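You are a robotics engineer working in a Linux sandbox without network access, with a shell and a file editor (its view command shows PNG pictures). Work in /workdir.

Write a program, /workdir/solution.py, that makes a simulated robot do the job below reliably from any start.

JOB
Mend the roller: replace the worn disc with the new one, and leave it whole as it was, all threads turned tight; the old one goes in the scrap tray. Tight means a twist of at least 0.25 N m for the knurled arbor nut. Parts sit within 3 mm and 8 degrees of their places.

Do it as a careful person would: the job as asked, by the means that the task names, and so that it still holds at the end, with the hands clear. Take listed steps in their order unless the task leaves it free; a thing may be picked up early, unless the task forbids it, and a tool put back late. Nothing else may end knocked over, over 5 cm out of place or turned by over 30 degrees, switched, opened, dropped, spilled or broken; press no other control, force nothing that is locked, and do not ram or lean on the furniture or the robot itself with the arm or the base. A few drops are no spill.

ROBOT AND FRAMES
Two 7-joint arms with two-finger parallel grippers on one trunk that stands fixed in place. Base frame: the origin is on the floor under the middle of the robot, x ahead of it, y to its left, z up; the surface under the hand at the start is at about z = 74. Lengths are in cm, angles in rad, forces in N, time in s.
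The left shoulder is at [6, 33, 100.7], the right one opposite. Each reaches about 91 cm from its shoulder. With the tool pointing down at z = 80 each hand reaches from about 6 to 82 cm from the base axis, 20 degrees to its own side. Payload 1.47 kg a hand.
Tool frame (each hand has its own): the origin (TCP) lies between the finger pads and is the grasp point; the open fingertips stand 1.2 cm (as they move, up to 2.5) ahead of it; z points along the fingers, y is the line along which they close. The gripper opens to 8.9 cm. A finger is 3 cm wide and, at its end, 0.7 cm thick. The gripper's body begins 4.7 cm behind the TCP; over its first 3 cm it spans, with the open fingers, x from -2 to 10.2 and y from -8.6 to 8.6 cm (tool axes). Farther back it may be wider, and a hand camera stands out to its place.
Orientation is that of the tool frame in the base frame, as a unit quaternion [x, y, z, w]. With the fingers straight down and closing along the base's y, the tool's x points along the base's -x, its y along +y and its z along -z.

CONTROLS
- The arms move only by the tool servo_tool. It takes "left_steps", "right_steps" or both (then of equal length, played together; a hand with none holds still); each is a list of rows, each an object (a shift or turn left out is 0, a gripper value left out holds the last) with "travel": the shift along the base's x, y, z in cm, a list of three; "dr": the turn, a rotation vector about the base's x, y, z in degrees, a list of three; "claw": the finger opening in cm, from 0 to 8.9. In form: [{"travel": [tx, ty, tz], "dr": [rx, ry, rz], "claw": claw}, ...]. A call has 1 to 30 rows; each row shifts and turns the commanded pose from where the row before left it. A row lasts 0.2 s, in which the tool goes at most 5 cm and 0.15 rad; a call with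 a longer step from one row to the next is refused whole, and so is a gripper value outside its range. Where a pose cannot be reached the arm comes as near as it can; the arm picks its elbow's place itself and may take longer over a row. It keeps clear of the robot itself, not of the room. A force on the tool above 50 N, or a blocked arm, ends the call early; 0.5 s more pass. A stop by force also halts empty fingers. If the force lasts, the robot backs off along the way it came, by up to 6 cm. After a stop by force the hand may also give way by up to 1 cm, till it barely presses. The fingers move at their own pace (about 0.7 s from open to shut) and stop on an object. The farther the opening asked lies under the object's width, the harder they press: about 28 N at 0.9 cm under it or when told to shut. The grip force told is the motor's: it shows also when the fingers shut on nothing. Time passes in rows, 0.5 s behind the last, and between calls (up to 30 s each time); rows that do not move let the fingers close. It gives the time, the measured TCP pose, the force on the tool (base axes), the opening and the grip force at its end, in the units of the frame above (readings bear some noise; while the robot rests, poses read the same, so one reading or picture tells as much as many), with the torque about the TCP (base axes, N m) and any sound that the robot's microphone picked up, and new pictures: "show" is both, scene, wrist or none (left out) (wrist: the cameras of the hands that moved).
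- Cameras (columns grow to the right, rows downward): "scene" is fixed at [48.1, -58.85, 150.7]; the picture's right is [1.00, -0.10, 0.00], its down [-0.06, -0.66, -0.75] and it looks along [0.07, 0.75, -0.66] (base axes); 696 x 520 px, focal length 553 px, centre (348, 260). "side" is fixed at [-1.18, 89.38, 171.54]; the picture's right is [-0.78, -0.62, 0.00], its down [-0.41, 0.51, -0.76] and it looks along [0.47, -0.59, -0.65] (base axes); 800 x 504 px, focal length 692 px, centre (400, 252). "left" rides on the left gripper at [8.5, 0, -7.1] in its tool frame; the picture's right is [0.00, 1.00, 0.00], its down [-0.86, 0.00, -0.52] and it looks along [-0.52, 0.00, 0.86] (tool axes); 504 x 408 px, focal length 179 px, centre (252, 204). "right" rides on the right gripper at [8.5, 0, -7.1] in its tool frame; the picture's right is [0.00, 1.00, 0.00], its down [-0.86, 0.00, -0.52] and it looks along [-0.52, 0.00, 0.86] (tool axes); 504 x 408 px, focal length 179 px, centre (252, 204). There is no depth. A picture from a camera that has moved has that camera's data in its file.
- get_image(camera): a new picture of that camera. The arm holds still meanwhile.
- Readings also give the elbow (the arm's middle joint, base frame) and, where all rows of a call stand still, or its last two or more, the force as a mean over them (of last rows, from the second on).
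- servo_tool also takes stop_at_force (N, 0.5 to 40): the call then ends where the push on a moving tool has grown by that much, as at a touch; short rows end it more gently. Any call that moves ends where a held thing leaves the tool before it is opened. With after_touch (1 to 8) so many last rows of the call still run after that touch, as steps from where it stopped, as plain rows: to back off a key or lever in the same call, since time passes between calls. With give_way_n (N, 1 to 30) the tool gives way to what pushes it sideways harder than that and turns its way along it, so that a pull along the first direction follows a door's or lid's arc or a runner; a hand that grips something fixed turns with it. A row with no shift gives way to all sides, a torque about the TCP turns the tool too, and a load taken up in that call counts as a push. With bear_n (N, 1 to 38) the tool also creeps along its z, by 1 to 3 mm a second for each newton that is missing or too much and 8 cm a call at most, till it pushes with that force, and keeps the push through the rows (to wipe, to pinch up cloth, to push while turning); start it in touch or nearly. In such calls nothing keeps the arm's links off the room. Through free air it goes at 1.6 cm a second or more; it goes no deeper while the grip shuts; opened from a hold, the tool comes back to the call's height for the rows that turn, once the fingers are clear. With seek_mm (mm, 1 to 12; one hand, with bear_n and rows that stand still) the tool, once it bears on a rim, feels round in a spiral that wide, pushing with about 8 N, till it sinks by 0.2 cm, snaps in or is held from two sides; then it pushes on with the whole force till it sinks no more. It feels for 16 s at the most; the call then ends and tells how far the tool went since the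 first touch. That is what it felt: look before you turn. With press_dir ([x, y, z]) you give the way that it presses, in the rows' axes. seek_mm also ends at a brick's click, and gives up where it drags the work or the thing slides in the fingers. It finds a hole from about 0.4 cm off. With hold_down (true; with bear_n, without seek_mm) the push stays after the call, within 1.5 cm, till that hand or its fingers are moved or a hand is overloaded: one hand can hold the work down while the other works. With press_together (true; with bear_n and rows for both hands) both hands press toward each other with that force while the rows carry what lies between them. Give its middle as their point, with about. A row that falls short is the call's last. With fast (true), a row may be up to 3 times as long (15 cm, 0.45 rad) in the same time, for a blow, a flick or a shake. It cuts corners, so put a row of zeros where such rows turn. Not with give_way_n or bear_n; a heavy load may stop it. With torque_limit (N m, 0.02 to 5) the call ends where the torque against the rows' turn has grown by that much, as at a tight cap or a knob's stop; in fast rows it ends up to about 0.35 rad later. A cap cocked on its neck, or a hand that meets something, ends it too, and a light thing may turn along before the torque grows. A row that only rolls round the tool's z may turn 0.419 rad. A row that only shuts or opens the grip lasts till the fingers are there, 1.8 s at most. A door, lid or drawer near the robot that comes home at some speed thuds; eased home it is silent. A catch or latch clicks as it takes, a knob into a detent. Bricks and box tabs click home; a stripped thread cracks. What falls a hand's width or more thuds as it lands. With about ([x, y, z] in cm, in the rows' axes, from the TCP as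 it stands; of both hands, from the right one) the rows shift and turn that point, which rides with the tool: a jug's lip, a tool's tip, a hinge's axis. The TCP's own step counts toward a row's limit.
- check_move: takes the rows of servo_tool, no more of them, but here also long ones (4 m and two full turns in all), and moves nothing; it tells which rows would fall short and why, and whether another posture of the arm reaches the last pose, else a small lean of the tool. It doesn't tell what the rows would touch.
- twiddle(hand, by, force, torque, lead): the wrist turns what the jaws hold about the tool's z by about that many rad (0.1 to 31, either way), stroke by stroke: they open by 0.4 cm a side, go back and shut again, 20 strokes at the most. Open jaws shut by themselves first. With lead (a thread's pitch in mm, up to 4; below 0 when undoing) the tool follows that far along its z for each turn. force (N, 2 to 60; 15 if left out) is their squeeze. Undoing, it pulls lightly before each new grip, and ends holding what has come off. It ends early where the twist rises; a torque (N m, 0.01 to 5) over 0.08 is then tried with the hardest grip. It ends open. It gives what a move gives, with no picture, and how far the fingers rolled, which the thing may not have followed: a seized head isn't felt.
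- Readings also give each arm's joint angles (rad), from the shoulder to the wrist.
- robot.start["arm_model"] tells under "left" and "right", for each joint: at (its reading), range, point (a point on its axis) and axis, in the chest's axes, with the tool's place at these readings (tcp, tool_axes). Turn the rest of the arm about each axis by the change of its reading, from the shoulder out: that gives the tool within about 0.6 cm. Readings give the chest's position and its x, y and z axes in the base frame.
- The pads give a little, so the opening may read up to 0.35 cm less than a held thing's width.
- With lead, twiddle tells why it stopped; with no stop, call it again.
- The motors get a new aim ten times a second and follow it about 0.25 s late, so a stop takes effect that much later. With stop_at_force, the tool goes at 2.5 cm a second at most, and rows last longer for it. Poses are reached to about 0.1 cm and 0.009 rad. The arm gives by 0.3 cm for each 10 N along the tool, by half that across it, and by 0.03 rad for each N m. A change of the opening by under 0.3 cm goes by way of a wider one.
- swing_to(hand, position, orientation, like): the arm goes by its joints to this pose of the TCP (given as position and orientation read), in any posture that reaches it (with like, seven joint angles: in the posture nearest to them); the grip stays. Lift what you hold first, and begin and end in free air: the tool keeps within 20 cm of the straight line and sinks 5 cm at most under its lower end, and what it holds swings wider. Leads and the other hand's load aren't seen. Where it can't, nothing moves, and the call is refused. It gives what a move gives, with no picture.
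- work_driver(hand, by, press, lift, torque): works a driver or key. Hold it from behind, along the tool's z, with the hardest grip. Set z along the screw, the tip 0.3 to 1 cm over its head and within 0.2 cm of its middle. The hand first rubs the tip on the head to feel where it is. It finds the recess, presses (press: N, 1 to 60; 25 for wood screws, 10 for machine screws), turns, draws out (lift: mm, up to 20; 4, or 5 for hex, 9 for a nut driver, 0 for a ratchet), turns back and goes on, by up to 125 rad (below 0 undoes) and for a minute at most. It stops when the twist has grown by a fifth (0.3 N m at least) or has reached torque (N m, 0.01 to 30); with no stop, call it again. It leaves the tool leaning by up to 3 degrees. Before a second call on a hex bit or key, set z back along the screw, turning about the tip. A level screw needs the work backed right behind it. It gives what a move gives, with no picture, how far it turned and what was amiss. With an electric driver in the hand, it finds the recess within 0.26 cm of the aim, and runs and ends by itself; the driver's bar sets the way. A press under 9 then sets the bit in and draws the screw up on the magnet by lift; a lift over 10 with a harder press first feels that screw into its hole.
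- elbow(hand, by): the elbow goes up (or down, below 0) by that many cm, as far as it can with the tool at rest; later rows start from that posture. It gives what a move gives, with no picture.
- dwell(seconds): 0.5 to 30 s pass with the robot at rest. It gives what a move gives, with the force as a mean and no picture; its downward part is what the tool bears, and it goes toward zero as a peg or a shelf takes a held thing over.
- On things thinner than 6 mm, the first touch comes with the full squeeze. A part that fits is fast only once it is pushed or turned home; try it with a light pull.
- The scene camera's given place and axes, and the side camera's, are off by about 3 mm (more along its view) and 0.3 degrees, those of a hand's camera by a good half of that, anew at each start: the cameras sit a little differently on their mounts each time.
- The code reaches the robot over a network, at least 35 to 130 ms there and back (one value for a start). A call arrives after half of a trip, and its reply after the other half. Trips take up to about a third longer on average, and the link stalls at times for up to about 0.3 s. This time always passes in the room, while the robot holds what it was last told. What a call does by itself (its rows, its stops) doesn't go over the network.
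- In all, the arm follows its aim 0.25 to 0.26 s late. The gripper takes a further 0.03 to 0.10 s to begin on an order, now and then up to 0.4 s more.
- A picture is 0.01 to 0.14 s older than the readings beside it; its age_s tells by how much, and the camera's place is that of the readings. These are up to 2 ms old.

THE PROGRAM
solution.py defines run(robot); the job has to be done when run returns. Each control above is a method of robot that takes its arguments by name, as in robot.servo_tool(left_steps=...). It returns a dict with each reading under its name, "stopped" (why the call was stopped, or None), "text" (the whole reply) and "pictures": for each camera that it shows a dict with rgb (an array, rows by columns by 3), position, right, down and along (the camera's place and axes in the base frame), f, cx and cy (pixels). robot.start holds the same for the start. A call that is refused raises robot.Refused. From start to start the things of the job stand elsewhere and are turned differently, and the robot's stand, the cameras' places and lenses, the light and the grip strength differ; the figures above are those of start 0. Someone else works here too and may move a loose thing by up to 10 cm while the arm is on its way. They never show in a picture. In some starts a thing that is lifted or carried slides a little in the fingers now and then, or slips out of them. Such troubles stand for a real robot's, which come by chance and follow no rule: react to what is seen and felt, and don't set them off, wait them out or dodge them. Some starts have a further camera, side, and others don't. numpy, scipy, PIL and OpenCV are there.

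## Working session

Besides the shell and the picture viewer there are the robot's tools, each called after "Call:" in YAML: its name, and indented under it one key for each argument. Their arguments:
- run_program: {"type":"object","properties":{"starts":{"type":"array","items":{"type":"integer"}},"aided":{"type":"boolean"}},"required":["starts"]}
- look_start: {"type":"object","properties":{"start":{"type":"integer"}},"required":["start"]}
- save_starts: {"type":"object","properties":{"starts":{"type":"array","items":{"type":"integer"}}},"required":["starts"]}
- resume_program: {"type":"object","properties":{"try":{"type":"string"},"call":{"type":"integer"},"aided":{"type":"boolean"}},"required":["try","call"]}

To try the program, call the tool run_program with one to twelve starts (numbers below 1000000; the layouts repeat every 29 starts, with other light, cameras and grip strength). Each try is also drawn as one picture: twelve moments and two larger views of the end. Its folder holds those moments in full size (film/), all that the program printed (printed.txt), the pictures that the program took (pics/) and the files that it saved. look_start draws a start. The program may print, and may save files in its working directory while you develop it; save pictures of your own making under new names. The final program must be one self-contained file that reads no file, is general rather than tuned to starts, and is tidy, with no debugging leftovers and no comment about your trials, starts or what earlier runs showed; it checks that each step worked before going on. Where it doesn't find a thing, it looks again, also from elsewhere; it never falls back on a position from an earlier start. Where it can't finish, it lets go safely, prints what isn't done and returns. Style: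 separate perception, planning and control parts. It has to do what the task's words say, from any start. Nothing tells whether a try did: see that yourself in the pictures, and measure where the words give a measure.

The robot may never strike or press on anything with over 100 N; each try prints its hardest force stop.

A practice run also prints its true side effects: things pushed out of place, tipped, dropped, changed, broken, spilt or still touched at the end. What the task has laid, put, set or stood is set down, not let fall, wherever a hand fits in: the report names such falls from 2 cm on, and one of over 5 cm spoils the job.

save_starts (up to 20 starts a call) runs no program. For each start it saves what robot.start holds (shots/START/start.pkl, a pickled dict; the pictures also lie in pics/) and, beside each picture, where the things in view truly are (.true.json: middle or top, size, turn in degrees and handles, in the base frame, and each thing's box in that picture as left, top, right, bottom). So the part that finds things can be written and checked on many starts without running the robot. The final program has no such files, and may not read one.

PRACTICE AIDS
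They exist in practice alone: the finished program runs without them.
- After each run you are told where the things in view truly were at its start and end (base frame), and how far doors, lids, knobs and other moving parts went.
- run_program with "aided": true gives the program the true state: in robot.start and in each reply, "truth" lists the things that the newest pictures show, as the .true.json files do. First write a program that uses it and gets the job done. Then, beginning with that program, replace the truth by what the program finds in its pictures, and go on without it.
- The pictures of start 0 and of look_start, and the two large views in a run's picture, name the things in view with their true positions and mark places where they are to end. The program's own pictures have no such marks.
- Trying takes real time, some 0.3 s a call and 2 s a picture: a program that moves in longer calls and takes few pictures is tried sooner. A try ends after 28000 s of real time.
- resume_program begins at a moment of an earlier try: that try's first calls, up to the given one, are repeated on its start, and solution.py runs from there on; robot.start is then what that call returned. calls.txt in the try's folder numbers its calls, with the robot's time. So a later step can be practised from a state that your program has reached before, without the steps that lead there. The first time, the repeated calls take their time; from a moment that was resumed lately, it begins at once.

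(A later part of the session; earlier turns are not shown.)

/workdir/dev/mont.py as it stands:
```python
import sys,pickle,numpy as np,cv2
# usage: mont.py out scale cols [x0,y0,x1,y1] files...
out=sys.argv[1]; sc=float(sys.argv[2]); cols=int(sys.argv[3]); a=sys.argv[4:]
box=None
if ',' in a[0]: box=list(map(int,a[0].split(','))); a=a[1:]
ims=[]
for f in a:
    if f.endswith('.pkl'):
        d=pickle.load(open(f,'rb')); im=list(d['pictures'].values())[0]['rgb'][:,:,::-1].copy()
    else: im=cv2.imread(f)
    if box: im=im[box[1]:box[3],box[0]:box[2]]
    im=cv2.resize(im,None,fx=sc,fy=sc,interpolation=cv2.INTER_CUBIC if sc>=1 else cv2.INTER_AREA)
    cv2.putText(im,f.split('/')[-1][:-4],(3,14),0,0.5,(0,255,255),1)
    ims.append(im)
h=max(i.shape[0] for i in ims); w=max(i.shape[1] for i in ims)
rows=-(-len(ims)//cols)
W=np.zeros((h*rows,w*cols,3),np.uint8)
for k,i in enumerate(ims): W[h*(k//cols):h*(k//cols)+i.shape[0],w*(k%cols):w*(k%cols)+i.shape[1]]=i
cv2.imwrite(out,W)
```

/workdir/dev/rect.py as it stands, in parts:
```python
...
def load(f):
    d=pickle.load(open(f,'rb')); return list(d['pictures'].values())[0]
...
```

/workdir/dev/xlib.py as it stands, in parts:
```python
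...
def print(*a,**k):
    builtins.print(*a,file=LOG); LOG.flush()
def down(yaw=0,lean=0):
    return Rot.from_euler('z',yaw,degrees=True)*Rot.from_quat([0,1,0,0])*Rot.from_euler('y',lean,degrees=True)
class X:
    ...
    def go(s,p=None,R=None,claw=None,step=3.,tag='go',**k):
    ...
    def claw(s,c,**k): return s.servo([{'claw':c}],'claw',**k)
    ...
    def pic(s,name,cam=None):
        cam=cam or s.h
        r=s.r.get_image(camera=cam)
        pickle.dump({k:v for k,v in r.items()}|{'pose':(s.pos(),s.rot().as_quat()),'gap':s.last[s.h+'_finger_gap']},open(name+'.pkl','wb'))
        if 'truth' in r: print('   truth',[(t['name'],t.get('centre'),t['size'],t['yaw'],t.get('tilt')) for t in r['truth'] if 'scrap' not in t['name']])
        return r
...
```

View /tmp/z.png

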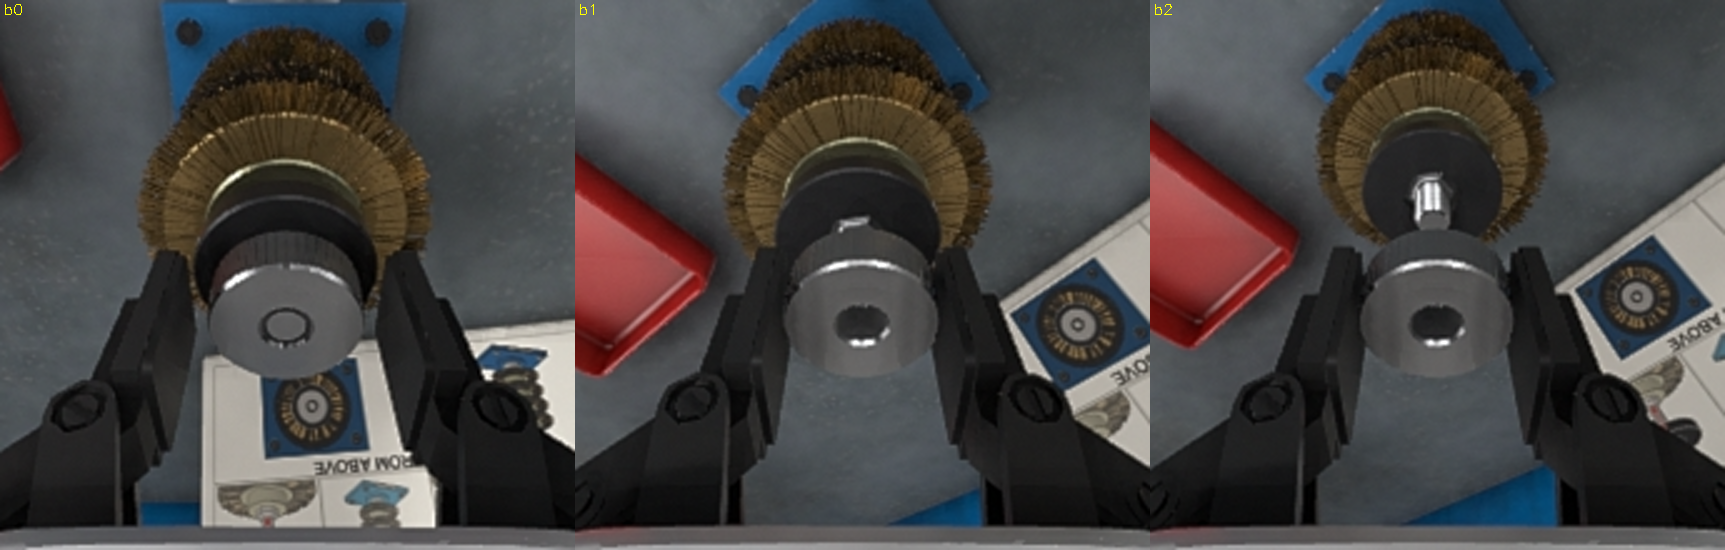

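```bash
cd /workdir; cat > solution.py <<'E'
import sys; sys.path.insert(0,'/workdir/dev')
from xlib import *
from xlib import print
def ext(g): return np.interp(g,[0,2,3,4,5,6,7,8.9],[2.44,2.56,2.51,2.43,2.33,2.15,1.9,1.25])
def run(robot):
    x=X(robot,'left')
    A=np.array([61.5,13,0])
    def put(xy,z,name,yaw=0):
        x.go([*xy,x.cp[2]],down(yaw)); x.go([*xy,z+1.0]); x.go([*xy,z-0.5],step=0.1,stop_at_force=3,tag='touch')
        x.claw(x.last['left_finger_gap']+1.2); x.go([*xy,z+5],step=1.5); x.pic(name+'_table'); x.go([*xy,99])
    def take(top,d,depth,name):
        x.go(A+[0,0,99],down(0),claw=d+1.0); x.pic(name+'_above')
        z=top-depth+ext(d)
        x.go(A+[0,0,z+1]); x.go(A+[0,0,z],step=0.2,stop_at_force=5); x.pic(name+'_pre'); x.claw(0); x.pic(name+'_grip')
        x.go(A+[0,0,z+1],step=0.25,stop_at_force=15)
        x.go(A+[0,0,99],step=0.5,stop_at_force=15); x.pic(name+'_lift')
        return z
    put([45,8],74+2.8,'nut')
    z=take(91,5.4,0.8,'flange'); put([45,17],z-90+74,'flange')
    z=take(90,4.0,0.75,'disc'); put([38,27],z-87.8+74,'disc')
    z=take(87.8,4.0,0.8,'spacer'); put([52,24],z-86.8+74,'spacer')
    z=take(86.8,4.0,0.75,'worn'); put([57.7,-12],z-84.6+74.4,'worn')
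    x.go(A+[0,0,99],down(0)); x.pic('bare0')
    x.go(A+[5,0,99],down(0)); x.pic('bare1')
    x.go(A+[8,0,95],down(0)); x.pic('bare2')
    x.go([45,20,100],down(0)); x.pic('over'); x.pic('over_scene','scene')
E
```

```text
(no output)
```

Call:
resume_program:
  try: "005_start0"
  call: 10
  aided: true

```text
start 0: the program ran to its end; ended at 362 s after 89 calls; force stops 3, the hardest at 75 N; side effects: none; picture: runs/006_start0/film.png
truly, at the start (base frame, cm): disc middle [61.5, 13.0, 79.3], turned -90.0 degrees; disc middle [61.5, 13.0, 82.5], turned -90.0 degrees; disc middle [50.7, 36.3, 75.1], turned 177.0 degrees; disc middle [61.5, 13.0, 88.9], turned -90.0 degrees; roller flange middle [61.5, 13.0, 90.5], turned -90.0 degrees; knurled arbor nut middle [61.5, 13.0, 92.0], turned -90.0 degrees; worn disc middle [61.5, 13.0, 85.7], turned -90.0 degrees; scrap top [57.7, -12.0, 74.4], turned -86.0 degrees; scrap tray middle [57.7, -12.0, 75.7], turned -86.0 degrees
truly, at the end (base frame, cm): disc middle [61.5, 13.0, 79.3], turned -89.0 degrees; disc middle [61.5, 13.0, 82.5], turned -90.0 degrees; spacer middle [61.5, 13.0, 84.1], turned -90.0 degrees; disc middle [50.7, 36.3, 75.1], turned 177.0 degrees; spacer middle [52.0, 24.0, 74.5], turned -90.0 degrees; disc middle [37.9, 27.0, 75.1], turned -89.0 degrees; roller flange middle [45.0, 17.0, 74.5], turned -90.0 degrees; knurled arbor nut middle [45.0, 17.1, 76.0], turned -29.0 degrees; worn disc middle [60.9, 2.9, 75.8], turned -88.0 degrees; scrap top [57.6, -13.7, 74.4], turned -86.0 degrees; scrap tray middle [57.6, -13.7, 75.7], turned -86.0 degrees
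```

```bash
cd /workdir; cut -c1-210 runs/006_start0/log.txt | grep -v "^   truth"; grep truth runs/006_start0/log.txt | tail -1;  python3 dev/mont.py /tmp/z.png 1.7 5 140,120,370,340 runs/006_start0/{flange,disc,spacer,worn}_{above,pre,grip,lift,table}.pkl
```

```text
go t 226.2 p [45.09, 8.14, 98.21] e [-0.11  0.    0.11] F [-0.3, -0.4, -0.2] T [-0.01, -0.01, -0.02] gap 6.0 gf 0.1 stop 
go t 229.0 p [45.04, 7.92, 77.78] e [-0.11  0.    0.11] F [0.5, -0.3, 1.8] T [-0.02, 0.02, 0.01] gap 6.0 gf 0.1 stop 
touch t 232.6 p [45.02, 7.93, 76.29] e [-0.11  0.    0.11] F [0.4, 0.9, -0.1] T [0.02, -0.02, -0.02] gap 6.0 gf 0.1 stop 
claw t 233.6 p [45.04, 7.93, 76.29] e [-0.11  0.    0.11] F [-0.9, -0.7, 1.0] T [-0.02, -0.01, 0.01] gap 7.21 gf 0.0 stop 
go t 235.0 p [44.97, 7.95, 81.83] e [-0.11 -0.11  0.11] F [-0.7, 1.0, 0.8] T [0.0, -0.03, 0.04] gap 7.21 gf 0.0 stop 
go t 237.7 p [45.05, 7.9, 99.02] e [-0.11  0.    0.11] F [1.2, 0.8, -0.7] T [0.0, 0.0, 0.04] gap 7.21 gf 0.0 stop 
go t 239.5 p [61.58, 12.88, 98.9] e [-0.11  0.23  0.  ] F [-0.4, -0.7, -0.3] T [0.01, 0.01, -0.01] gap 6.38 gf 0.2 stop 
go t 240.7 p [61.5, 12.98, 93.45] e [-0.11  0.    0.11] F [1.0, -0.1, 0.5] T [-0.04, 0.02, -0.01] gap 6.38 gf 0.0 stop 
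go t 242.3 p [61.5, 12.93, 92.3] e [-0.11  0.    0.11] F [-0.1, -0.4, -0.6] T [0.0, 0.0, -0.02] gap 6.38 gf 0.2 stop 
claw t 244.0 p [61.52, 12.96, 92.33] e [0.   0.   0.23] F [-0.1, 1.0, 0.1] T [0.01, -0.04, 0.0] gap 5.39 gf 27.8 stop 
go t 245.8 p [61.52, 12.87, 93.34] e [0.   0.   0.23] F [0.8, -0.5, -1.6] T [0.01, 0.03, 0.01] gap 5.39 gf 27.8 stop 
go t 248.9 p [61.52, 12.93, 98.89] e [0.   0.   0.23] F [0.5, -1.2, -3.6] T [0.03, -0.01, -0.02] gap 5.39 gf 28.4 stop 
go t 251.0 p [45.03, 16.95, 98.98] e [0.   0.   0.23] F [-0.3, 0.2, -3.7] T [0.02, 0.04, 0.04] gap 5.39 gf 27.8 stop 
go t 253.3 p [45.02, 17.02, 77.33] e [0.   0.   0.23] F [0.9, 1.2, -2.1] T [-0.02, 0.01, 0.01] gap 5.39 gf 27.8 stop 
touch t 256.8 p [45.02, 16.97, 76.33] e [0.   0.   0.23] F [-0.5, -0.4, -3.0] T [0.02, -0.02, 0.01] gap 5.39 gf 27.8 stop stopped in row 14 (left hand): the force on the tool changed by as much as was asked; th
claw t 257.8 p [45.03, 16.96, 76.35] e [0.   0.   0.23] F [0.6, -0.5, -0.5] T [-0.02, 0.02, 0.02] gap 6.56 gf 0.1 stop 
go t 259.2 p [44.9, 16.89, 81.47] e [-0.11 -0.11  0.23] F [-0.1, -0.5, 1.0] T [-0.03, -0.01, 0.05] gap 6.56 gf 0.0 stop 
go t 261.2 p [44.9, 17.01, 99.01] e [ 0.   -0.11  0.23] F [-0.3, 0.1, 0.6] T [-0.01, 0.01, -0.03] gap 6.56 gf 0.2 stop 
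go t 263.1 p [61.35, 13.1, 98.96] e [0.   0.   0.23] F [-0.6, 0.3, 0.0] T [-0.02, 0.0, 0.01] gap 4.97 gf 0.0 stop 
go t 264.5 p [61.42, 12.98, 92.66] e [0.   0.   0.23] F [-0.1, -0.2, -0.7] T [-0.03, 0.01, 0.01] gap 4.97 gf 0.0 stop 
go t 266.1 p [61.49, 12.99, 91.67] e [0.   0.   0.23] F [-0.1, 0.1, 0.1] T [0.03, -0.04, 0.0] gap 4.97 gf 0.1 stop 
claw t 267.3 p [61.5, 12.99, 91.7] e [ 0.   -0.11  0.23] F [-0.2, 0.1, 0.2] T [0.0, 0.02, -0.02] gap 4.01 gf 27.6 stop 
go t 269.0 p [61.51, 12.95, 92.63] e [ 0.   -0.11  0.11] F [0.1, 0.5, -1.7] T [0.02, 0.03, 0.01] gap 4.01 gf 27.7 stop 
go t 272.2 p [61.47, 12.94, 99.04] e [ 0.   -0.11  0.23] F [0.0, -0.4, -2.2] T [-0.02, -0.02, -0.01] gap 4.01 gf 27.6 stop 
go t 275.0 p [37.99, 26.95, 99.07] e [ 0.   -0.11  0.11] F [-0.9, -0.5, -3.0] T [0.0, -0.04, 0.01] gap 4.01 gf 28.0 stop 
go t 277.0 p [37.94, 26.86, 78.92] e [ 0.   -0.11  0.11] F [0.2, 0.3, -2.2] T [0.01, 0.03, -0.04] gap 4.01 gf 27.9 stop 
touch t 280.1 p [37.95, 26.97, 77.92] e [ 0.   -0.11  0.23] F [0.0, -0.4, -1.3] T [-0.01, -0.01, 0.02] gap 4.01 gf 27.6 stop stopped in row 12 (left hand): the force on the tool changed by as much as was asked;
claw t 281.1 p [37.96, 26.97, 77.9] e [ 0.   -0.11  0.23] F [0.5, 0.5, -0.3] T [0.02, -0.03, 0.01] gap 5.17 gf 0.1 stop 
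go t 282.5 p [37.98, 26.99, 82.9] e [ 0.   -0.23  0.11] F [-0.9, -0.8, -0.5] T [0.0, 0.0, 0.01] gap 5.17 gf 0.0 stop 
go t 284.4 p [37.98, 27.11, 98.98] e [ 0.   -0.23  0.23] F [-0.2, 0.5, 0.2] T [-0.01, 0.04, -0.01] gap 5.17 gf 0.1 stop 
go t 287.1 p [61.46, 12.98, 99.05] e [ 0.11  0.   -0.34] F [0.2, -0.3, -0.1] T [-0.01, 0.03, -0.02] gap 5.04 gf 0.0 stop 
go t 288.4 p [61.5, 13.05, 90.41] e [ 0.    0.   -0.34] F [-0.2, -0.1, 0.2] T [0.0, 0.04, -0.01] gap 5.04 gf 0.0 stop 
go t 290.2 p [61.49, 12.99, 89.43] e [ 0.   -0.11 -0.34] F [-0.7, -0.1, 0.8] T [-0.01, 0.01, -0.03] gap 5.04 gf 0.1 stop 
claw t 291.9 p [61.48, 13.0, 89.41] e [ 0.   -0.11 -0.34] F [0.4, 0.1, -0.1] T [-0.01, -0.01, 0.01] gap 3.99 gf 28.1 stop 
go t 293.6 p [61.48, 13.01, 90.41] e [ 0.   -0.11 -0.34] F [0.2, -0.4, 0.0] T [0.03, -0.02, 0.01] gap 3.99 gf 27.9 stop 
go t 297.9 p [61.5, 13.02, 99.02] e [ 0.   -0.11 -0.34] F [-0.6, 0.0, 1.0] T [0.0, -0.01, 0.0] gap 3.99 gf 28.1 stop 
go t 299.6 p [51.92, 23.94, 99.01] e [ 0.   -0.11 -0.34] F [-0.5, -0.2, 0.2] T [0.01, -0.01, -0.01] gap 3.99 gf 27.8 stop 
go t 302.0 p [51.98, 23.94, 77.63] e [ 0.   -0.11 -0.34] F [-0.4, 0.8, -0.5] T [0.0, 0.03, -0.03] gap 3.99 gf 28.0 stop 
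touch t 305.4 p [52.02, 24.03, 76.61] e [ 0.   -0.11 -0.34] F [0.3, 0.4, 0.6] T [0.0, -0.02, 0.02] gap 3.99 gf 28.3 stop stopped in row 14 (left hand): the force on the tool changed by as much as was asked; the
claw t 306.4 p [52.02, 24.03, 76.61] e [ 0.   -0.11 -0.34] F [-0.4, 0.9, 0.7] T [0.01, 0.01, -0.01] gap 5.19 gf 0.1 stop 
go t 307.9 p [51.93, 23.92, 81.63] e [ 0.   -0.11 -0.34] F [-0.1, 1.2, 0.2] T [-0.03, 0.02, 0.01] gap 5.19 gf 0.0 stop 
go t 309.8 p [51.89, 23.96, 99.06] e [ 0.   -0.23 -0.34] F [-0.3, -0.3, -0.1] T [-0.01, 0.03, 0.03] gap 5.19 gf 0.0 stop 
go t 311.4 p [61.52, 13.06, 99.05] e [0.34 0.23 0.34] F [0.4, -0.4, 0.2] T [-0.01, -0.01, 0.01] gap 5.03 gf 0.1 stop 
go t 313.0 p [61.44, 13.08, 89.44] e [0.11 0.11 0.34] F [-0.2, -0.9, 0.6] T [-0.06, -0.01, 0.01] gap 5.03 gf 0.1 stop 
go t 314.7 p [61.42, 13.0, 88.46] e [0.23 0.11 0.34] F [0.1, 0.5, -0.3] T [0.02, -0.01, 0.03] gap 5.03 gf 0.1 stop 
claw t 316.4 p [61.42, 13.01, 88.48] e [0.23 0.11 0.34] F [-0.8, 1.1, 0.1] T [0.01, 0.03, 0.02] gap 3.98 gf 27.5 stop 
go t 318.1 p [61.47, 12.95, 89.36] e [0.23 0.23 0.34] F [-3.0, -0.7, -2.4] T [0.0, 0.04, 0.0] gap 3.98 gf 27.7 stop 
go t 322.8 p [61.47, 12.97, 99.11] e [0.11 0.11 0.34] F [-0.4, -0.9, -1.1] T [0.02, -0.01, 0.02] gap 3.98 gf 27.6 stop 
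go t 325.1 p [60.2, 4.3, 99.17] e [-0.11  0.11  0.11] F [-0.4, -0.3, -2.1] T [0.02, 0.02, 0.02] gap 3.98 gf 28.3 stop 
      left hand out of reach, approached as far as the arm can: row 4 (row 4: joint 7 at its end (1 is at the shoulder); short by 2.3 cm and 0.0 rad)
go t 327.4 p [60.39, 4.35, 79.92] e [0.8  0.   0.57] F [-1.0, -0.2, 0.2] T [0.04, 0.01, 0.01] gap 0.0 gf 23.2 stop stopped in row 7 (left hand): the held thing left the tool; the commanded pose is now the 
touch t 334.0 p [59.7, 1.37, 79.7] e [0.69 0.   0.11] F [0.0, 1.2, 0.1] T [0.01, 0.01, 0.02] gap 0.0 gf 22.3 stop 
touch t 340.7 p [58.81, -0.9, 79.41] e [ 0.23 -0.57 -2.41] F [-0.1, -0.2, -0.6] T [0.0, 0.01, -0.03] gap 0.0 gf 22.8 stop 
touch t 346.9 p [57.61, -3.38, 79.15] e [-0.46 -0.34 -5.16] F [0.5, 0.5, 1.0] T [0.06, -0.01, -0.02] gap 0.0 gf 22.5 stop stopped in row 28 (left hand): the force on the tool changed by as much as was asked; th
touch t 348.1 p [57.6, -3.52, 79.13] e [-0.46 -0.34 -5.16] F [-0.7, 0.1, 0.1] T [-0.03, 0.01, -0.02] gap 0.0 gf 22.6 stop stopped in row 3 (left hand): the force on the tool changed by as much as was asked; the
touch t 349.6 p [57.62, -3.66, 79.13] e [-0.46 -0.34 -5.73] F [0.4, 0.9, 0.2] T [-0.01, 0.0, 0.0] gap 0.0 gf 22.5 stop stopped in row 5 (left hand): the force on the tool changed by as much as was asked; the c
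touch t 351.5 p [57.45, -4.01, 79.14] e [-0.57 -0.46 -5.84] F [-0.5, -0.5, 2.3] T [-0.04, 0.0, -0.02] gap 0.0 gf 22.6 stop stopped in row 6 (left hand): the force on the tool changed by as much as was asked; th
claw t 352.5 p [57.53, -3.82, 79.2] e [-0.57 -0.46 -5.84] F [0.0, 1.4, 3.0] T [-0.06, 0.05, 0.03] gap 1.16 gf 0.1 stop 
go t 353.3 p [57.5, -3.99, 79.22] e [-0.57 -0.46 -5.84] F [-0.7, 1.2, 3.5] T [-0.03, 0.04, 0.0] gap 1.16 gf 0.0 stop 
      left hand out of reach, approached as far as the arm can: row 1 (row 1: joint 7 at its end (1 is at the shoulder); short by 1.1 cm and 0.0 rad)
go t 354.5 p [57.27, -4.24, 82.6] e [-0.57 -0.69 -6.31] F [0.1, 0.9, 0.7] T [-0.02, -0.02, -0.03] gap 1.18 gf 0.1 stop 
      left hand out of reach, approached as far as the arm can: row 2 (row 2: joint 7 at its end (1 is at the shoulder); short by 1.8 cm and 0.0 rad)
go t 356.6 p [58.67, 7.09, 82.63] e [-1.72  0.23 -7.22] F [-0.9, -6.2, -0.1] T [0.0, -0.03, 0.01] gap 1.26 gf 0.0 stop stopped in row 7 (left hand): the force on the tool passed its limit at 75 N (the readings
      stops so far: 1, the hardest at 75 N
go t 358.4 p [59.31, 6.84, 85.14] e [-1.6   4.36 -2.29] F [-0.6, -2.9, -0.3] T [0.14, -0.03, 0.02] gap 0.81 gf 0.0 stop stopped in row 6 (left hand): the force on the tool passed its limit at 57 N (the readings
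      stops so far: 2, the hardest at 75 N
go t 359.6 p [59.57, 6.74, 85.14] e [-2.06  4.01  0.46] F [-1.7, -1.0, -1.0] T [0.11, -0.05, -0.01] gap 0.81 gf 0.0 stop stopped in row 3 (left hand): the force on the tool passed its limit at 73 N (the reading
      stops so far: 3, the hardest at 75 N
go t 362.2 p [45.04, 19.92, 99.84] e [-0.69  1.37 -1.49] F [0.0, -0.4, 0.4] T [-0.02, 0.02, 0.03] gap 0.81 gf 0.0 stop 
      stops so far: 3, the hardest at 75 N
   truth [('disc', [61.5, 13.0, 79.3], [10.0, 10.0, 2.2], -89.0, 0), ('disc', [61.5, 13.0, 82.5], [10.0, 10.0, 2.2], -90.0, 0), ('spacer', [61.5, 13.0, 84.1], [4.0, 4.0, 1.0], -90.0, 0), ('disc', [50.7, 36.3, 75.1], [10.0, 10.0, 2.2], 177.0, 0), ('spacer', [52.0, 24.0, 74.5], [4.0, 4.0, 1.0], -90.0, 0), ('disc', [37.9, 27.0, 75.1], [10.0, 10.0, 2.2], -89.0, 0), ('roller flange', [45.0, 17.0, 74.5], [5.4, 5.4, 1.0], -90.0, 0), ('knurled arbor nut', [45.0, 17.1, 76.0], [4.0, 3.8, 2.0], -29.0, 0), ('worn disc', [60.9, 2.9, 75.8], [10.0, 10.0, 2.2], -88.0, 8)]
```

View /tmp/z.png

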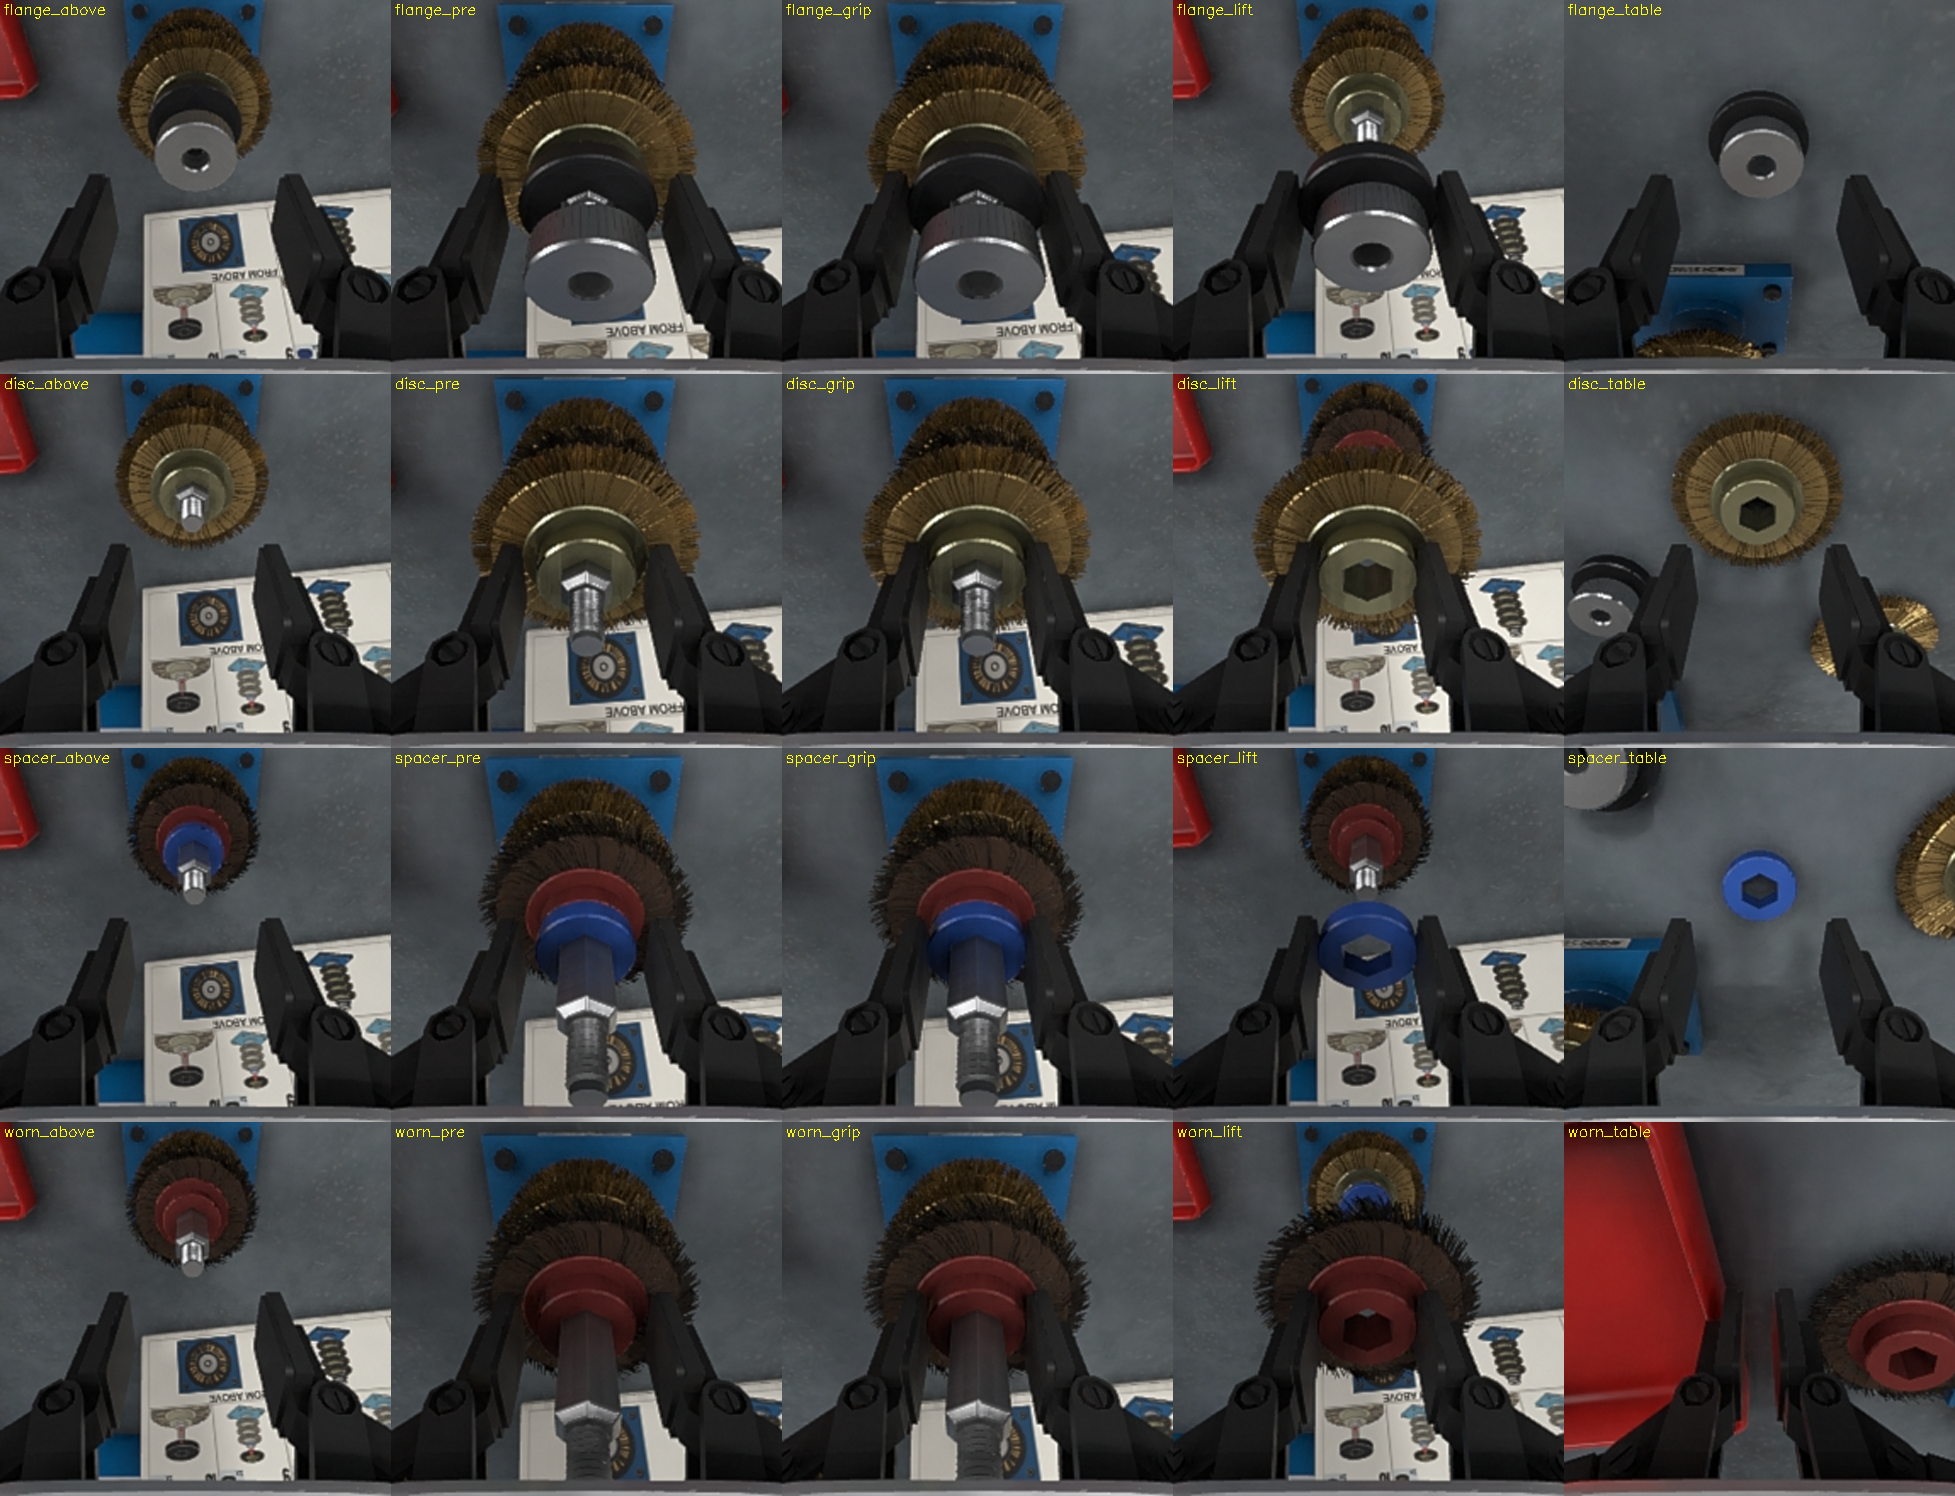

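```bash
cd /workdir; head -12 runs/006_start0/calls.txt; cat runs/005_start0/calls.txt; cat > dev/kin.py <<'E'
import pickle,numpy as np,json,glob
from scipy.spatial.transform import Rotation as Rot
def fk(m,q):
    R=np.eye(3); t=np.zeros(3); pts=[];ax=[]
    for a,p,q0,qi in zip(m['axis'],m['point'],m['at'],q):
        a=np.array(a)/np.linalg.norm(a);p=np.array(p)
        pts.append(R@p+t); ax.append(R@a)
        Ri=Rot.from_rotvec(a*(qi-q0)).as_matrix()
        t=t+R@(p-Ri@p); R=R@Ri
    return R@np.array(m['tcp'])+t,R@np.array(m['tool_axes']).T,np.array(pts),np.array(ax)
if __name__=='__main__':
    d=pickle.load(open('shots/0/start.pkl','rb'))
    for h in ('left','right'):
        p,R,pts,ax=fk(d['arm_model'][h],np.zeros(7)); print(np.round(pts,2),np.round(ax,2),p,np.round(R,2))
    def reach(z): return np.sqrt(64.88**2-(z+24.7-100.7)**2)+7.6
    print([ (z,round(reach(z),1)) for z in (77,80,84,90,94,96,98,100,105,110)])
    for s in range(29):
        th={}
        for f in glob.glob(f'shots/{s}/pics/*.true.json'):
            for t in json.load(open(f))['things']:
                n=t['name']
                if n=='disc' and t['centre'][2]<76: n='new'
                th[n]=np.array(t.get('centre',t.get('top')))[:2]
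        D=lambda n:'%5.1f %5.1f'%tuple(np.linalg.norm(th[n]-[6,y]) for y in (33,-33))
        print(s,'roller',D('worn disc'),' new',D('new'),' tray',D('scrap'),' leaflet',th.get('leaflet',th['worn disc'])-th['worn disc'])
E
python3 dev/kin.py
```

```text
1 2.6 s servo_tool
2 3.8 s servo_tool
3 5.2 s servo_tool
4 5.3 s get_image
5 72.9 s twiddle
6 147.8 s twiddle
7 221.4 s twiddle
8 221.5 s get_image
9 223.3 s servo_tool
10 223.4 s get_image
11 226.2 s servo_tool
12 229.0 s servo_tool
1 2.6 s servo_tool
2 3.8 s servo_tool
3 5.2 s servo_tool
4 5.4 s get_image
5 73.0 s twiddle
6 135.9 s twiddle
7 181.3 s twiddle
8 181.5 s get_image
9 183.3 s servo_tool
10 183.4 s get_image
[[ 6.   33.    0.  ]
 [ 6.   33.    0.  ]
 [ 6.   33.   29.3 ]
 [11.25 33.   29.3 ]
 [ 3.49 33.01 63.55]
 [ 3.49 33.01 63.55]
 [-4.11 33.   73.24]] [[ 0.  0. -1.]
 [ 0.  1.  0.]
 [ 0.  0. -1.]
 [ 0.  1.  0.]
 [ 0.  0. -1.]
 [ 0.  1.  0.]
 [ 0.  0. -1.]] [-4.11019285 32.99332934 88.2237085 ] [[-1. -0. -0.]
 [ 0. -1. -0.]
 [-0. -0.  1.]]
[[  6.   -33.     0.  ]
 [  6.   -33.     0.  ]
 [  6.   -33.    29.3 ]
 [ 11.25 -33.    29.3 ]
 [  3.51 -33.01  63.55]
 [  3.51 -33.01  63.55]
 [ -4.09 -33.    73.25]] [[ 0.  0.  1.]
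 [ 0.  1.  0.]
 [-0.  0.  1.]
 [-0.  1. -0.]
 [ 0. -0.  1.]
 [-0.  1.  0.]
 [-0. -0.  1.]] [ -4.0888254  -33.0019357   88.23201881] [[-1.  0. -0.]
 [-0. -1. -0.]
 [-0. -0.  1.]]
[(77, np.float64(72.5)), (80, np.float64(72.4)), (84, np.float64(72.0)), (90, np.float64(71.0)), (94, np.float64(69.9)), (96, np.float64(69.3)), (98, np.float64(68.6)), (100, np.float64(67.9)), (105, np.float64(65.6)), (110, np.float64(62.9))]
0 roller  59.0  72.1  new  44.8  82.5  tray  68.5  55.8  leaflet [0. 0.]
1 roller  60.7  85.9  new  53.7 101.4  tray  72.4  76.2  leaflet [0. 0.]
2 roller  59.0  72.1  new  56.3  85.9  tray  67.4  62.0  leaflet [0. 0.]
3 roller  75.3  45.9  new  65.4  57.4  tray  98.6  62.0  leaflet [0. 0.]
4 roller  46.6  72.2  new  42.3  85.6  tray  51.7  52.0  leaflet [0. 0.]
5 roller  59.0  72.1  new  36.3  69.9  tray  72.2  60.3  leaflet [0. 0.]
6 roller  56.3  65.0  new  49.7  83.3  tray  82.3  69.8  leaflet [0. 0.]
7 roller  56.3  65.0  new  52.9  78.6  tray  79.9  71.1  leaflet [0. 0.]
8 roller  67.6  48.2  new  56.7  34.7  tray  93.2  60.6  leaflet [0. 0.]
9 roller  67.6  48.2  new  49.5  48.6  tray  80.3  36.5  leaflet [0. 0.]
10 roller  50.7  79.2  new  35.5  81.5  tray  58.5  60.0  leaflet [0. 0.]
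11 roller  49.7  64.7  new  50.5  85.4  tray  69.1  61.7  leaflet [0. 0.]
12 roller  65.5  73.1  new  62.7  86.5  tray  85.8  70.4  leaflet [0. 0.]
13 roller  56.3  65.0  new  54.2  88.2  tray  65.4  51.1  leaflet [0. 0.]
14 roller  75.3  45.9  new  57.0  54.9  tray  90.7  44.1  leaflet [0. 0.]
15 roller  60.6  52.4  new  42.1  46.0  tray  77.8  42.5  leaflet [0. 0.]
16 roller  65.5  73.1  new  63.6  86.4  tray  82.5  68.7  leaflet [0. 0.]
17 roller  46.6  72.2  new  55.4  86.7  tray  62.8  66.5  leaflet [0. 0.]
18 roller  59.0  72.1  new  42.5  76.5  tray  68.3  55.7  leaflet [0. 0.]
19 roller  56.4  78.8  new  66.0  96.8  tray  58.5  58.7  leaflet [0. 0.]
20 roller  65.5  73.1  new  65.2  85.9  tray  80.1  70.9  leaflet [0. 0.]
21 roller  74.7  51.7  new  55.5  52.6  tray 101.8  67.6  leaflet [0. 0.]
22 roller  78.4  50.9  new  72.5  59.7  tray  95.6  53.0  leaflet [0. 0.]
23 roller  68.5  80.0  new  63.1  89.0  tray  70.0  60.8  leaflet [0. 0.]
24 roller  46.6  72.2  new  54.8  96.4  tray  50.4  52.3  leaflet [0. 0.]
25 roller  50.7  79.2  new  54.9  93.0  tray  54.8  55.7  leaflet [0. 0.]
26 roller  59.0  72.1  new  61.1  89.1  tray  71.6  56.6  leaflet [0. 0.]
27 roller  74.7  57.8  new  61.6  65.7  tray  92.8  52.5  leaflet [0. 0.]
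28 roller  56.3  65.0  new  40.5  79.4  tray  77.9  68.6  leaflet [0. 0.]
```

```bash
cd /workdir; ls -l --time-style=full-iso runs/00[456]*/{solution.py,film.png} | cut -c24-; cat > solution.py <<'E'
import sys; sys.path.insert(0,'/workdir/dev')
from xlib import *
from xlib import print
def run(robot):
    x=X(robot,'left')
    A=np.array([71.5,13,0])
    print(robot.start['left_joint angles'])
    q7=robot.start['left_joint angles'][6]
    sgn=1 if q7<0 else -1
    x.go([50,20,108],down(sgn*90)); print(x.last['text'])
    x.go([55,18,105],down(180-17)); print(x.last['text'])
    for z in (90,94,96,97,98,99,100,102):
        r=robot.check_move(left_steps=[{'travel':list(map(float,A+[0,0,z]-x.cp))}]); print(z,{k:v for k,v in r.items() if k!='pictures'})
    x.go([66,14.7,99]); x.pic('c0')
    x.go(A+[0,0,97],step=1);print(x.last['text']); x.pic('c1')
    x.go(A+[0,0,98],step=1);print(x.last['left_joint angles'])
    x.go(A+[0,0,99],step=1);print(x.last['left_joint angles'])
    x.go(A+[0,0,100],step=1);print(x.last['text'])
    x.go(A+[0,0,97],step=1);print(x.last['left_joint angles'])
    x.pic('c2','scene')
E
```

```text
t 1267521 1970-01-01 00:00:00.000000000 +0000 runs/004_start0/film.png
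t     709 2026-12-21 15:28:41.371553595 +0000 runs/004_start0/solution.py
t 1019502 1970-01-01 00:00:00.000000000 +0000 runs/005_start0/film.png
t     465 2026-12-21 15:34:03.738079079 +0000 runs/005_start0/solution.py
t 1427822 1970-01-01 00:00:00.000000000 +0000 runs/006_start0/film.png
t    1386 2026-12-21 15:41:37.575709675 +0000 runs/006_start0/solution.py
```

Call:
run_program:
  starts: [23]
  aided: true

```text
start 23: the program ran to its end; ended at 15 s after 19 calls; force stops 0; side effects: none; picture: runs/007_start23/film.png
truly, at the start (base frame, cm): disc middle [71.5, 13.0, 79.3], turned -90.0 degrees; disc middle [71.5, 13.0, 82.5], turned -90.0 degrees; disc middle [69.0, 29.9, 75.1], turned 24.0 degrees; disc middle [71.5, 13.0, 88.9], turned -90.0 degrees; roller flange middle [71.5, 13.0, 90.5], turned -90.0 degrees; knurled arbor nut middle [71.5, 13.0, 92.0], turned -90.0 degrees; worn disc middle [71.5, 13.0, 85.7], turned -90.0 degrees; scrap top [61.9, -9.1, 74.4], turned -63.0 degrees
truly, at the end (base frame, cm): disc middle [71.5, 13.0, 79.3], turned -90.0 degrees; disc middle [71.5, 13.0, 82.5], turned -90.0 degrees; disc middle [69.0, 29.9, 75.1], turned 24.0 degrees; disc middle [71.5, 13.0, 88.9], turned -90.0 degrees; roller flange middle [71.5, 13.0, 90.5], turned -90.0 degrees; knurled arbor nut middle [71.5, 13.0, 92.0], turned -90.0 degrees; worn disc middle [71.5, 13.0, 85.7], turned -90.0 degrees; scrap top [61.9, -9.1, 74.4], turned -63.0 degrees; scrap tray middle [61.9, -9.1, 75.7], turned -63.0 degrees; leaflet middle [91.4, 41.8, 87.3], turned -92.0 degrees
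```

```bash
cd /workdir; grep -vE "^(right|chest|left_(fo|ft|fi|gr|or|po)|t:)" runs/007_start23/log.txt | cut -c1-520; python3 dev/mont.py /tmp/z.png 1 3 runs/007_start23/c?.pkl
```

```text
[0.908, -0.403, -0.281, 1.712, -0.112, 1.817, -2.52]
go t 3.0 p [49.97, 20.06, 108.07] e [ 0.13 -0.25 90.  ] F [0.3, 0.6, 0.0] T [0.0, 0.03, 0.02] gap 8.9 gf 0.1 stop 
left_joint angles: [0.62, -0.075, -0.316, 1.794, -0.026, 1.417, -1.264]
left_elbow: [9.16, 32.64, 130.51]
left joints allow a turn about the tool's z of: [1.745, -4.189]
go t 5.6 p [54.97, 17.97, 104.98] e [ 3.3000e-01 -1.6000e-01  1.6309e+02] F [-0.8, -0.9, 0.6] T [-0.01, 0.01, -0.01] gap 8.9 gf 0.1 stop 
left_joint angles: [0.588, 0.122, -0.311, 1.663, 0.037, 1.367, -0.023]
left_elbow: [14.14, 29.27, 129.2]
left joints allow a turn about the tool's z of: [2.967, -3.142]
90 {'stopped': None, 'text': 'every row is in reach', 'every row is in reach': '', 'truth': [{'name': 'disc', 'centre': [71.5, 13.0, 79.3], 'size': [10.0, 10.0, 2.2], 'yaw': -90.0, 'tilt': 0, 'foot_top_z': [78.2, 80.4]}, {'name': 'disc', 'centre': [71.5, 13.0, 82.5], 'size': [10.0, 10.0, 2.2], 'yaw': -90.0, 'tilt': 0, 'foot_top_z': [81.4, 83.6]}, {'name': 'disc', 'centre': [69.0, 29.9, 75.1], 'size': [10.0, 10.0, 2.2], 'yaw': 24.0, 'tilt': 0, 'foot_top_z': [74.0, 76.2]}, {'name': 'disc', 'centre': [71.5, 13.0, 88.9
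94 {'stopped': None, 'text': 'every row is in reach', 'every row is in reach': '', 'truth': [{'name': 'disc', 'centre': [71.5, 13.0, 79.3], 'size': [10.0, 10.0, 2.2], 'yaw': -90.0, 'tilt': 0, 'foot_top_z': [78.2, 80.4]}, {'name': 'disc', 'centre': [71.5, 13.0, 82.5], 'size': [10.0, 10.0, 2.2], 'yaw': -90.0, 'tilt': 0, 'foot_top_z': [81.4, 83.6]}, {'name': 'disc', 'centre': [69.0, 29.9, 75.1], 'size': [10.0, 10.0, 2.2], 'yaw': 24.0, 'tilt': 0, 'foot_top_z': [74.0, 76.2]}, {'name': 'disc', 'centre': [71.5, 13.0, 88.9
96 {'stopped': None, 'text': 'every row is in reach', 'every row is in reach': '', 'truth': [{'name': 'disc', 'centre': [71.5, 13.0, 79.3], 'size': [10.0, 10.0, 2.2], 'yaw': -90.0, 'tilt': 0, 'foot_top_z': [78.2, 80.4]}, {'name': 'disc', 'centre': [71.5, 13.0, 82.5], 'size': [10.0, 10.0, 2.2], 'yaw': -90.0, 'tilt': 0, 'foot_top_z': [81.4, 83.6]}, {'name': 'disc', 'centre': [69.0, 29.9, 75.1], 'size': [10.0, 10.0, 2.2], 'yaw': 24.0, 'tilt': 0, 'foot_top_z': [74.0, 76.2]}, {'name': 'disc', 'centre': [71.5, 13.0, 88.9
97 {'stopped': None, 'text': 'every row is in reach', 'every row is in reach': '', 'truth': [{'name': 'disc', 'centre': [71.5, 13.0, 79.3], 'size': [10.0, 10.0, 2.2], 'yaw': -90.0, 'tilt': 0, 'foot_top_z': [78.2, 80.4]}, {'name': 'disc', 'centre': [71.5, 13.0, 82.5], 'size': [10.0, 10.0, 2.2], 'yaw': -90.0, 'tilt': 0, 'foot_top_z': [81.4, 83.6]}, {'name': 'disc', 'centre': [69.0, 29.9, 75.1], 'size': [10.0, 10.0, 2.2], 'yaw': 24.0, 'tilt': 0, 'foot_top_z': [74.0, 76.2]}, {'name': 'disc', 'centre': [71.5, 13.0, 88.9
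98 {'stopped': None, 'text': 'every row is in reach', 'every row is in reach': '', 'truth': [{'name': 'disc', 'centre': [71.5, 13.0, 79.3], 'size': [10.0, 10.0, 2.2], 'yaw': -90.0, 'tilt': 0, 'foot_top_z': [78.2, 80.4]}, {'name': 'disc', 'centre': [71.5, 13.0, 82.5], 'size': [10.0, 10.0, 2.2], 'yaw': -90.0, 'tilt': 0, 'foot_top_z': [81.4, 83.6]}, {'name': 'disc', 'centre': [69.0, 29.9, 75.1], 'size': [10.0, 10.0, 2.2], 'yaw': 24.0, 'tilt': 0, 'foot_top_z': [74.0, 76.2]}, {'name': 'disc', 'centre': [71.5, 13.0, 88.9
99 {'stopped': None, 'text': 'every row is in reach', 'every row is in reach': '', 'truth': [{'name': 'disc', 'centre': [71.5, 13.0, 79.3], 'size': [10.0, 10.0, 2.2], 'yaw': -90.0, 'tilt': 0, 'foot_top_z': [78.2, 80.4]}, {'name': 'disc', 'centre': [71.5, 13.0, 82.5], 'size': [10.0, 10.0, 2.2], 'yaw': -90.0, 'tilt': 0, 'foot_top_z': [81.4, 83.6]}, {'name': 'disc', 'centre': [69.0, 29.9, 75.1], 'size': [10.0, 10.0, 2.2], 'yaw': 24.0, 'tilt': 0, 'foot_top_z': [74.0, 76.2]}, {'name': 'disc', 'centre': [71.5, 13.0, 88.9
100 {'stopped': None, 'text': 'left hand would fall short: row 1 (row 1: the arm is stretched; short by 0.7 cm and 0.0 rad; no clear posture reaches the last pose from here; it does with the tool turned by [-0.07, -0.244, 0.0] rad about the base axes)', 'left hand would fall short': 'row 1 (row 1: the arm is stretched; short by 0.7 cm and 0.0 rad; no clear posture reaches the last pose from here; it does with the tool turned by [-0.07, -0.244, 0.0] rad about the base axes)', 'truth': [{'name': 'disc', 'centre': [71
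102 {'stopped': None, 'text': 'left hand would fall short: row 1 (row 1: the arm is stretched; short by 1.6 cm and 0.0 rad; no clear posture reaches the last pose from here; it does with the tool turned by [-0.07, -0.244, 0.0] rad about the base axes)', 'left hand would fall short': 'row 1 (row 1: the arm is stretched; short by 1.6 cm and 0.0 rad; no clear posture reaches the last pose from here; it does with the tool turned by [-0.07, -0.244, 0.0] rad about the base axes)', 'truth': [{'name': 'disc', 'centre': [71
go t 7.9 p [65.8, 14.58, 98.92] e [ 3.3000e-01 -1.6000e-01  1.6298e+02] F [1.4, 0.0, 0.2] T [-0.01, -0.01, -0.01] gap 8.9 gf 0.0 stop 
   truth [('disc', [71.5, 13.0, 79.3], [10.0, 10.0, 2.2], -90.0, 0), ('disc', [71.5, 13.0, 82.5], [10.0, 10.0, 2.2], -90.0, 0), ('disc', [69.0, 29.9, 75.1], [10.0, 10.0, 2.2], 24.0, 0), ('disc', [71.5, 13.0, 88.9], [10.0, 10.0, 2.2], -90.0, 0), ('roller flange', [71.5, 13.0, 90.5], [5.4, 5.4, 1.0], -90.0, 0), ('knurled arbor nut', [71.5, 13.0, 92.0], [4.0, 3.8, 2.0], -90.0, 0), ('worn disc', [71.5, 13.0, 85.7], [10.0, 10.0, 2.2], -90.0, 0), ('leaflet', [91.4, 41.8, 87.3], [42.0, 19.3, 26.5], -92.0, 0)]
go t 10.0 p [71.5, 13.0, 96.93] e [ 1.6000e-01 -0.0000e+00  1.6286e+02] F [-0.5, -0.4, -0.5] T [0.05, 0.0, -0.02] gap 8.9 gf 0.1 stop 
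left_joint angles: [0.393, 0.949, -0.284, 0.628, 0.229, 1.585, -0.07]
left_elbow: [31.32, 24.34, 113.72]
left joints allow a turn about the tool's z of: [3.142, -3.142]
   truth [('disc', [71.5, 13.0, 79.3], [10.0, 10.0, 2.2], -90.0, 0), ('disc', [71.5, 13.0, 82.5], [10.0, 10.0, 2.2], -90.0, 0), ('disc', [69.0, 29.9, 75.1], [10.0, 10.0, 2.2], 24.0, 0), ('disc', [71.5, 13.0, 88.9], [10.0, 10.0, 2.2], -90.0, 0), ('roller flange', [71.5, 13.0, 90.5], [5.4, 5.4, 1.0], -90.0, 0), ('knurled arbor nut', [71.5, 13.0, 92.0], [4.0, 3.8, 2.0], -90.0, 0), ('worn disc', [71.5, 13.0, 85.7], [10.0, 10.0, 2.2], -90.0, 0), ('leaflet', [91.4, 41.8, 87.3], [42.0, 19.3, 26.5], -92.0, 0)]
go t 11.0 p [71.56, 12.95, 97.92] e [ 1.6000e-01 -1.6000e-01  1.6298e+02] F [0.6, -0.6, -0.8] T [0.0, 0.0, -0.01] gap 8.9 gf 0.0 stop 
[0.368, 1.007, -0.274, 0.489, 0.23, 1.662, -0.056]
go t 12.6 p [71.33, 13.01, 98.9] e [-1.6000e-01 -1.6000e-01  1.6298e+02] F [0.1, -0.2, 0.0] T [0.01, 0.0, 0.01] gap 8.9 gf 0.0 stop 
[0.307, 1.042, -0.049, 0.384, 0.042, 1.714, -0.009]
go t 13.4 p [71.32, 13.01, 98.87] e [-0.0000e+00 -1.6000e-01  1.6298e+02] F [-0.3, -0.2, -0.6] T [-0.02, -0.02, 0.03] gap 8.9 gf 0.1 stop 
      left hand out of reach, approached as far as the arm can: row 1 (row 1: the arm is stretched; short by 1.1 cm and 0.0 rad)
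left_joint angles: [0.307, 1.042, -0.049, 0.386, 0.042, 1.714, -0.009]
left_elbow: [32.89, 25.02, 111.0]
left hand out of reach, approached as far as the arm can: row 1 (row 1: the arm is stretched; short by 1.1 cm and 0.0 rad)
left joints allow a turn about the tool's z of: [3.142, -3.142]
go t 14.5 p [71.42, 13.11, 95.94] e [ 1.6000e-01 -1.6000e-01  1.6298e+02] F [0.1, -0.7, 0.1] T [0.0, -0.03, 0.04] gap 8.9 gf 0.2 stop 
[0.278, 0.897, 0.044, 0.733, -0.035, 1.513, 0.01]
   truth [('disc', [71.5, 13.0, 79.3], [10.0, 10.0, 2.2], -90.0, 0), ('disc', [71.5, 13.0, 82.5], [10.0, 10.0, 2.2], -90.0, 0), ('disc', [69.0, 29.9, 75.1], [10.0, 10.0, 2.2], 24.0, 0), ('disc', [71.5, 13.0, 88.9], [10.0, 10.0, 2.2], -90.0, 0), ('roller flange', [71.5, 13.0, 90.5], [5.4, 5.4, 1.0], -90.0, 0), ('knurled arbor nut', [71.5, 13.0, 92.0], [4.0, 3.8, 2.0], -90.0, 0), ('worn disc', [71.5, 13.0, 85.7], [10.0, 10.0, 2.2], -90.0, 0), ('leaflet', [91.4, 41.8, 87.3], [42.0, 19.3, 26.5], -92.0, 0)]
```

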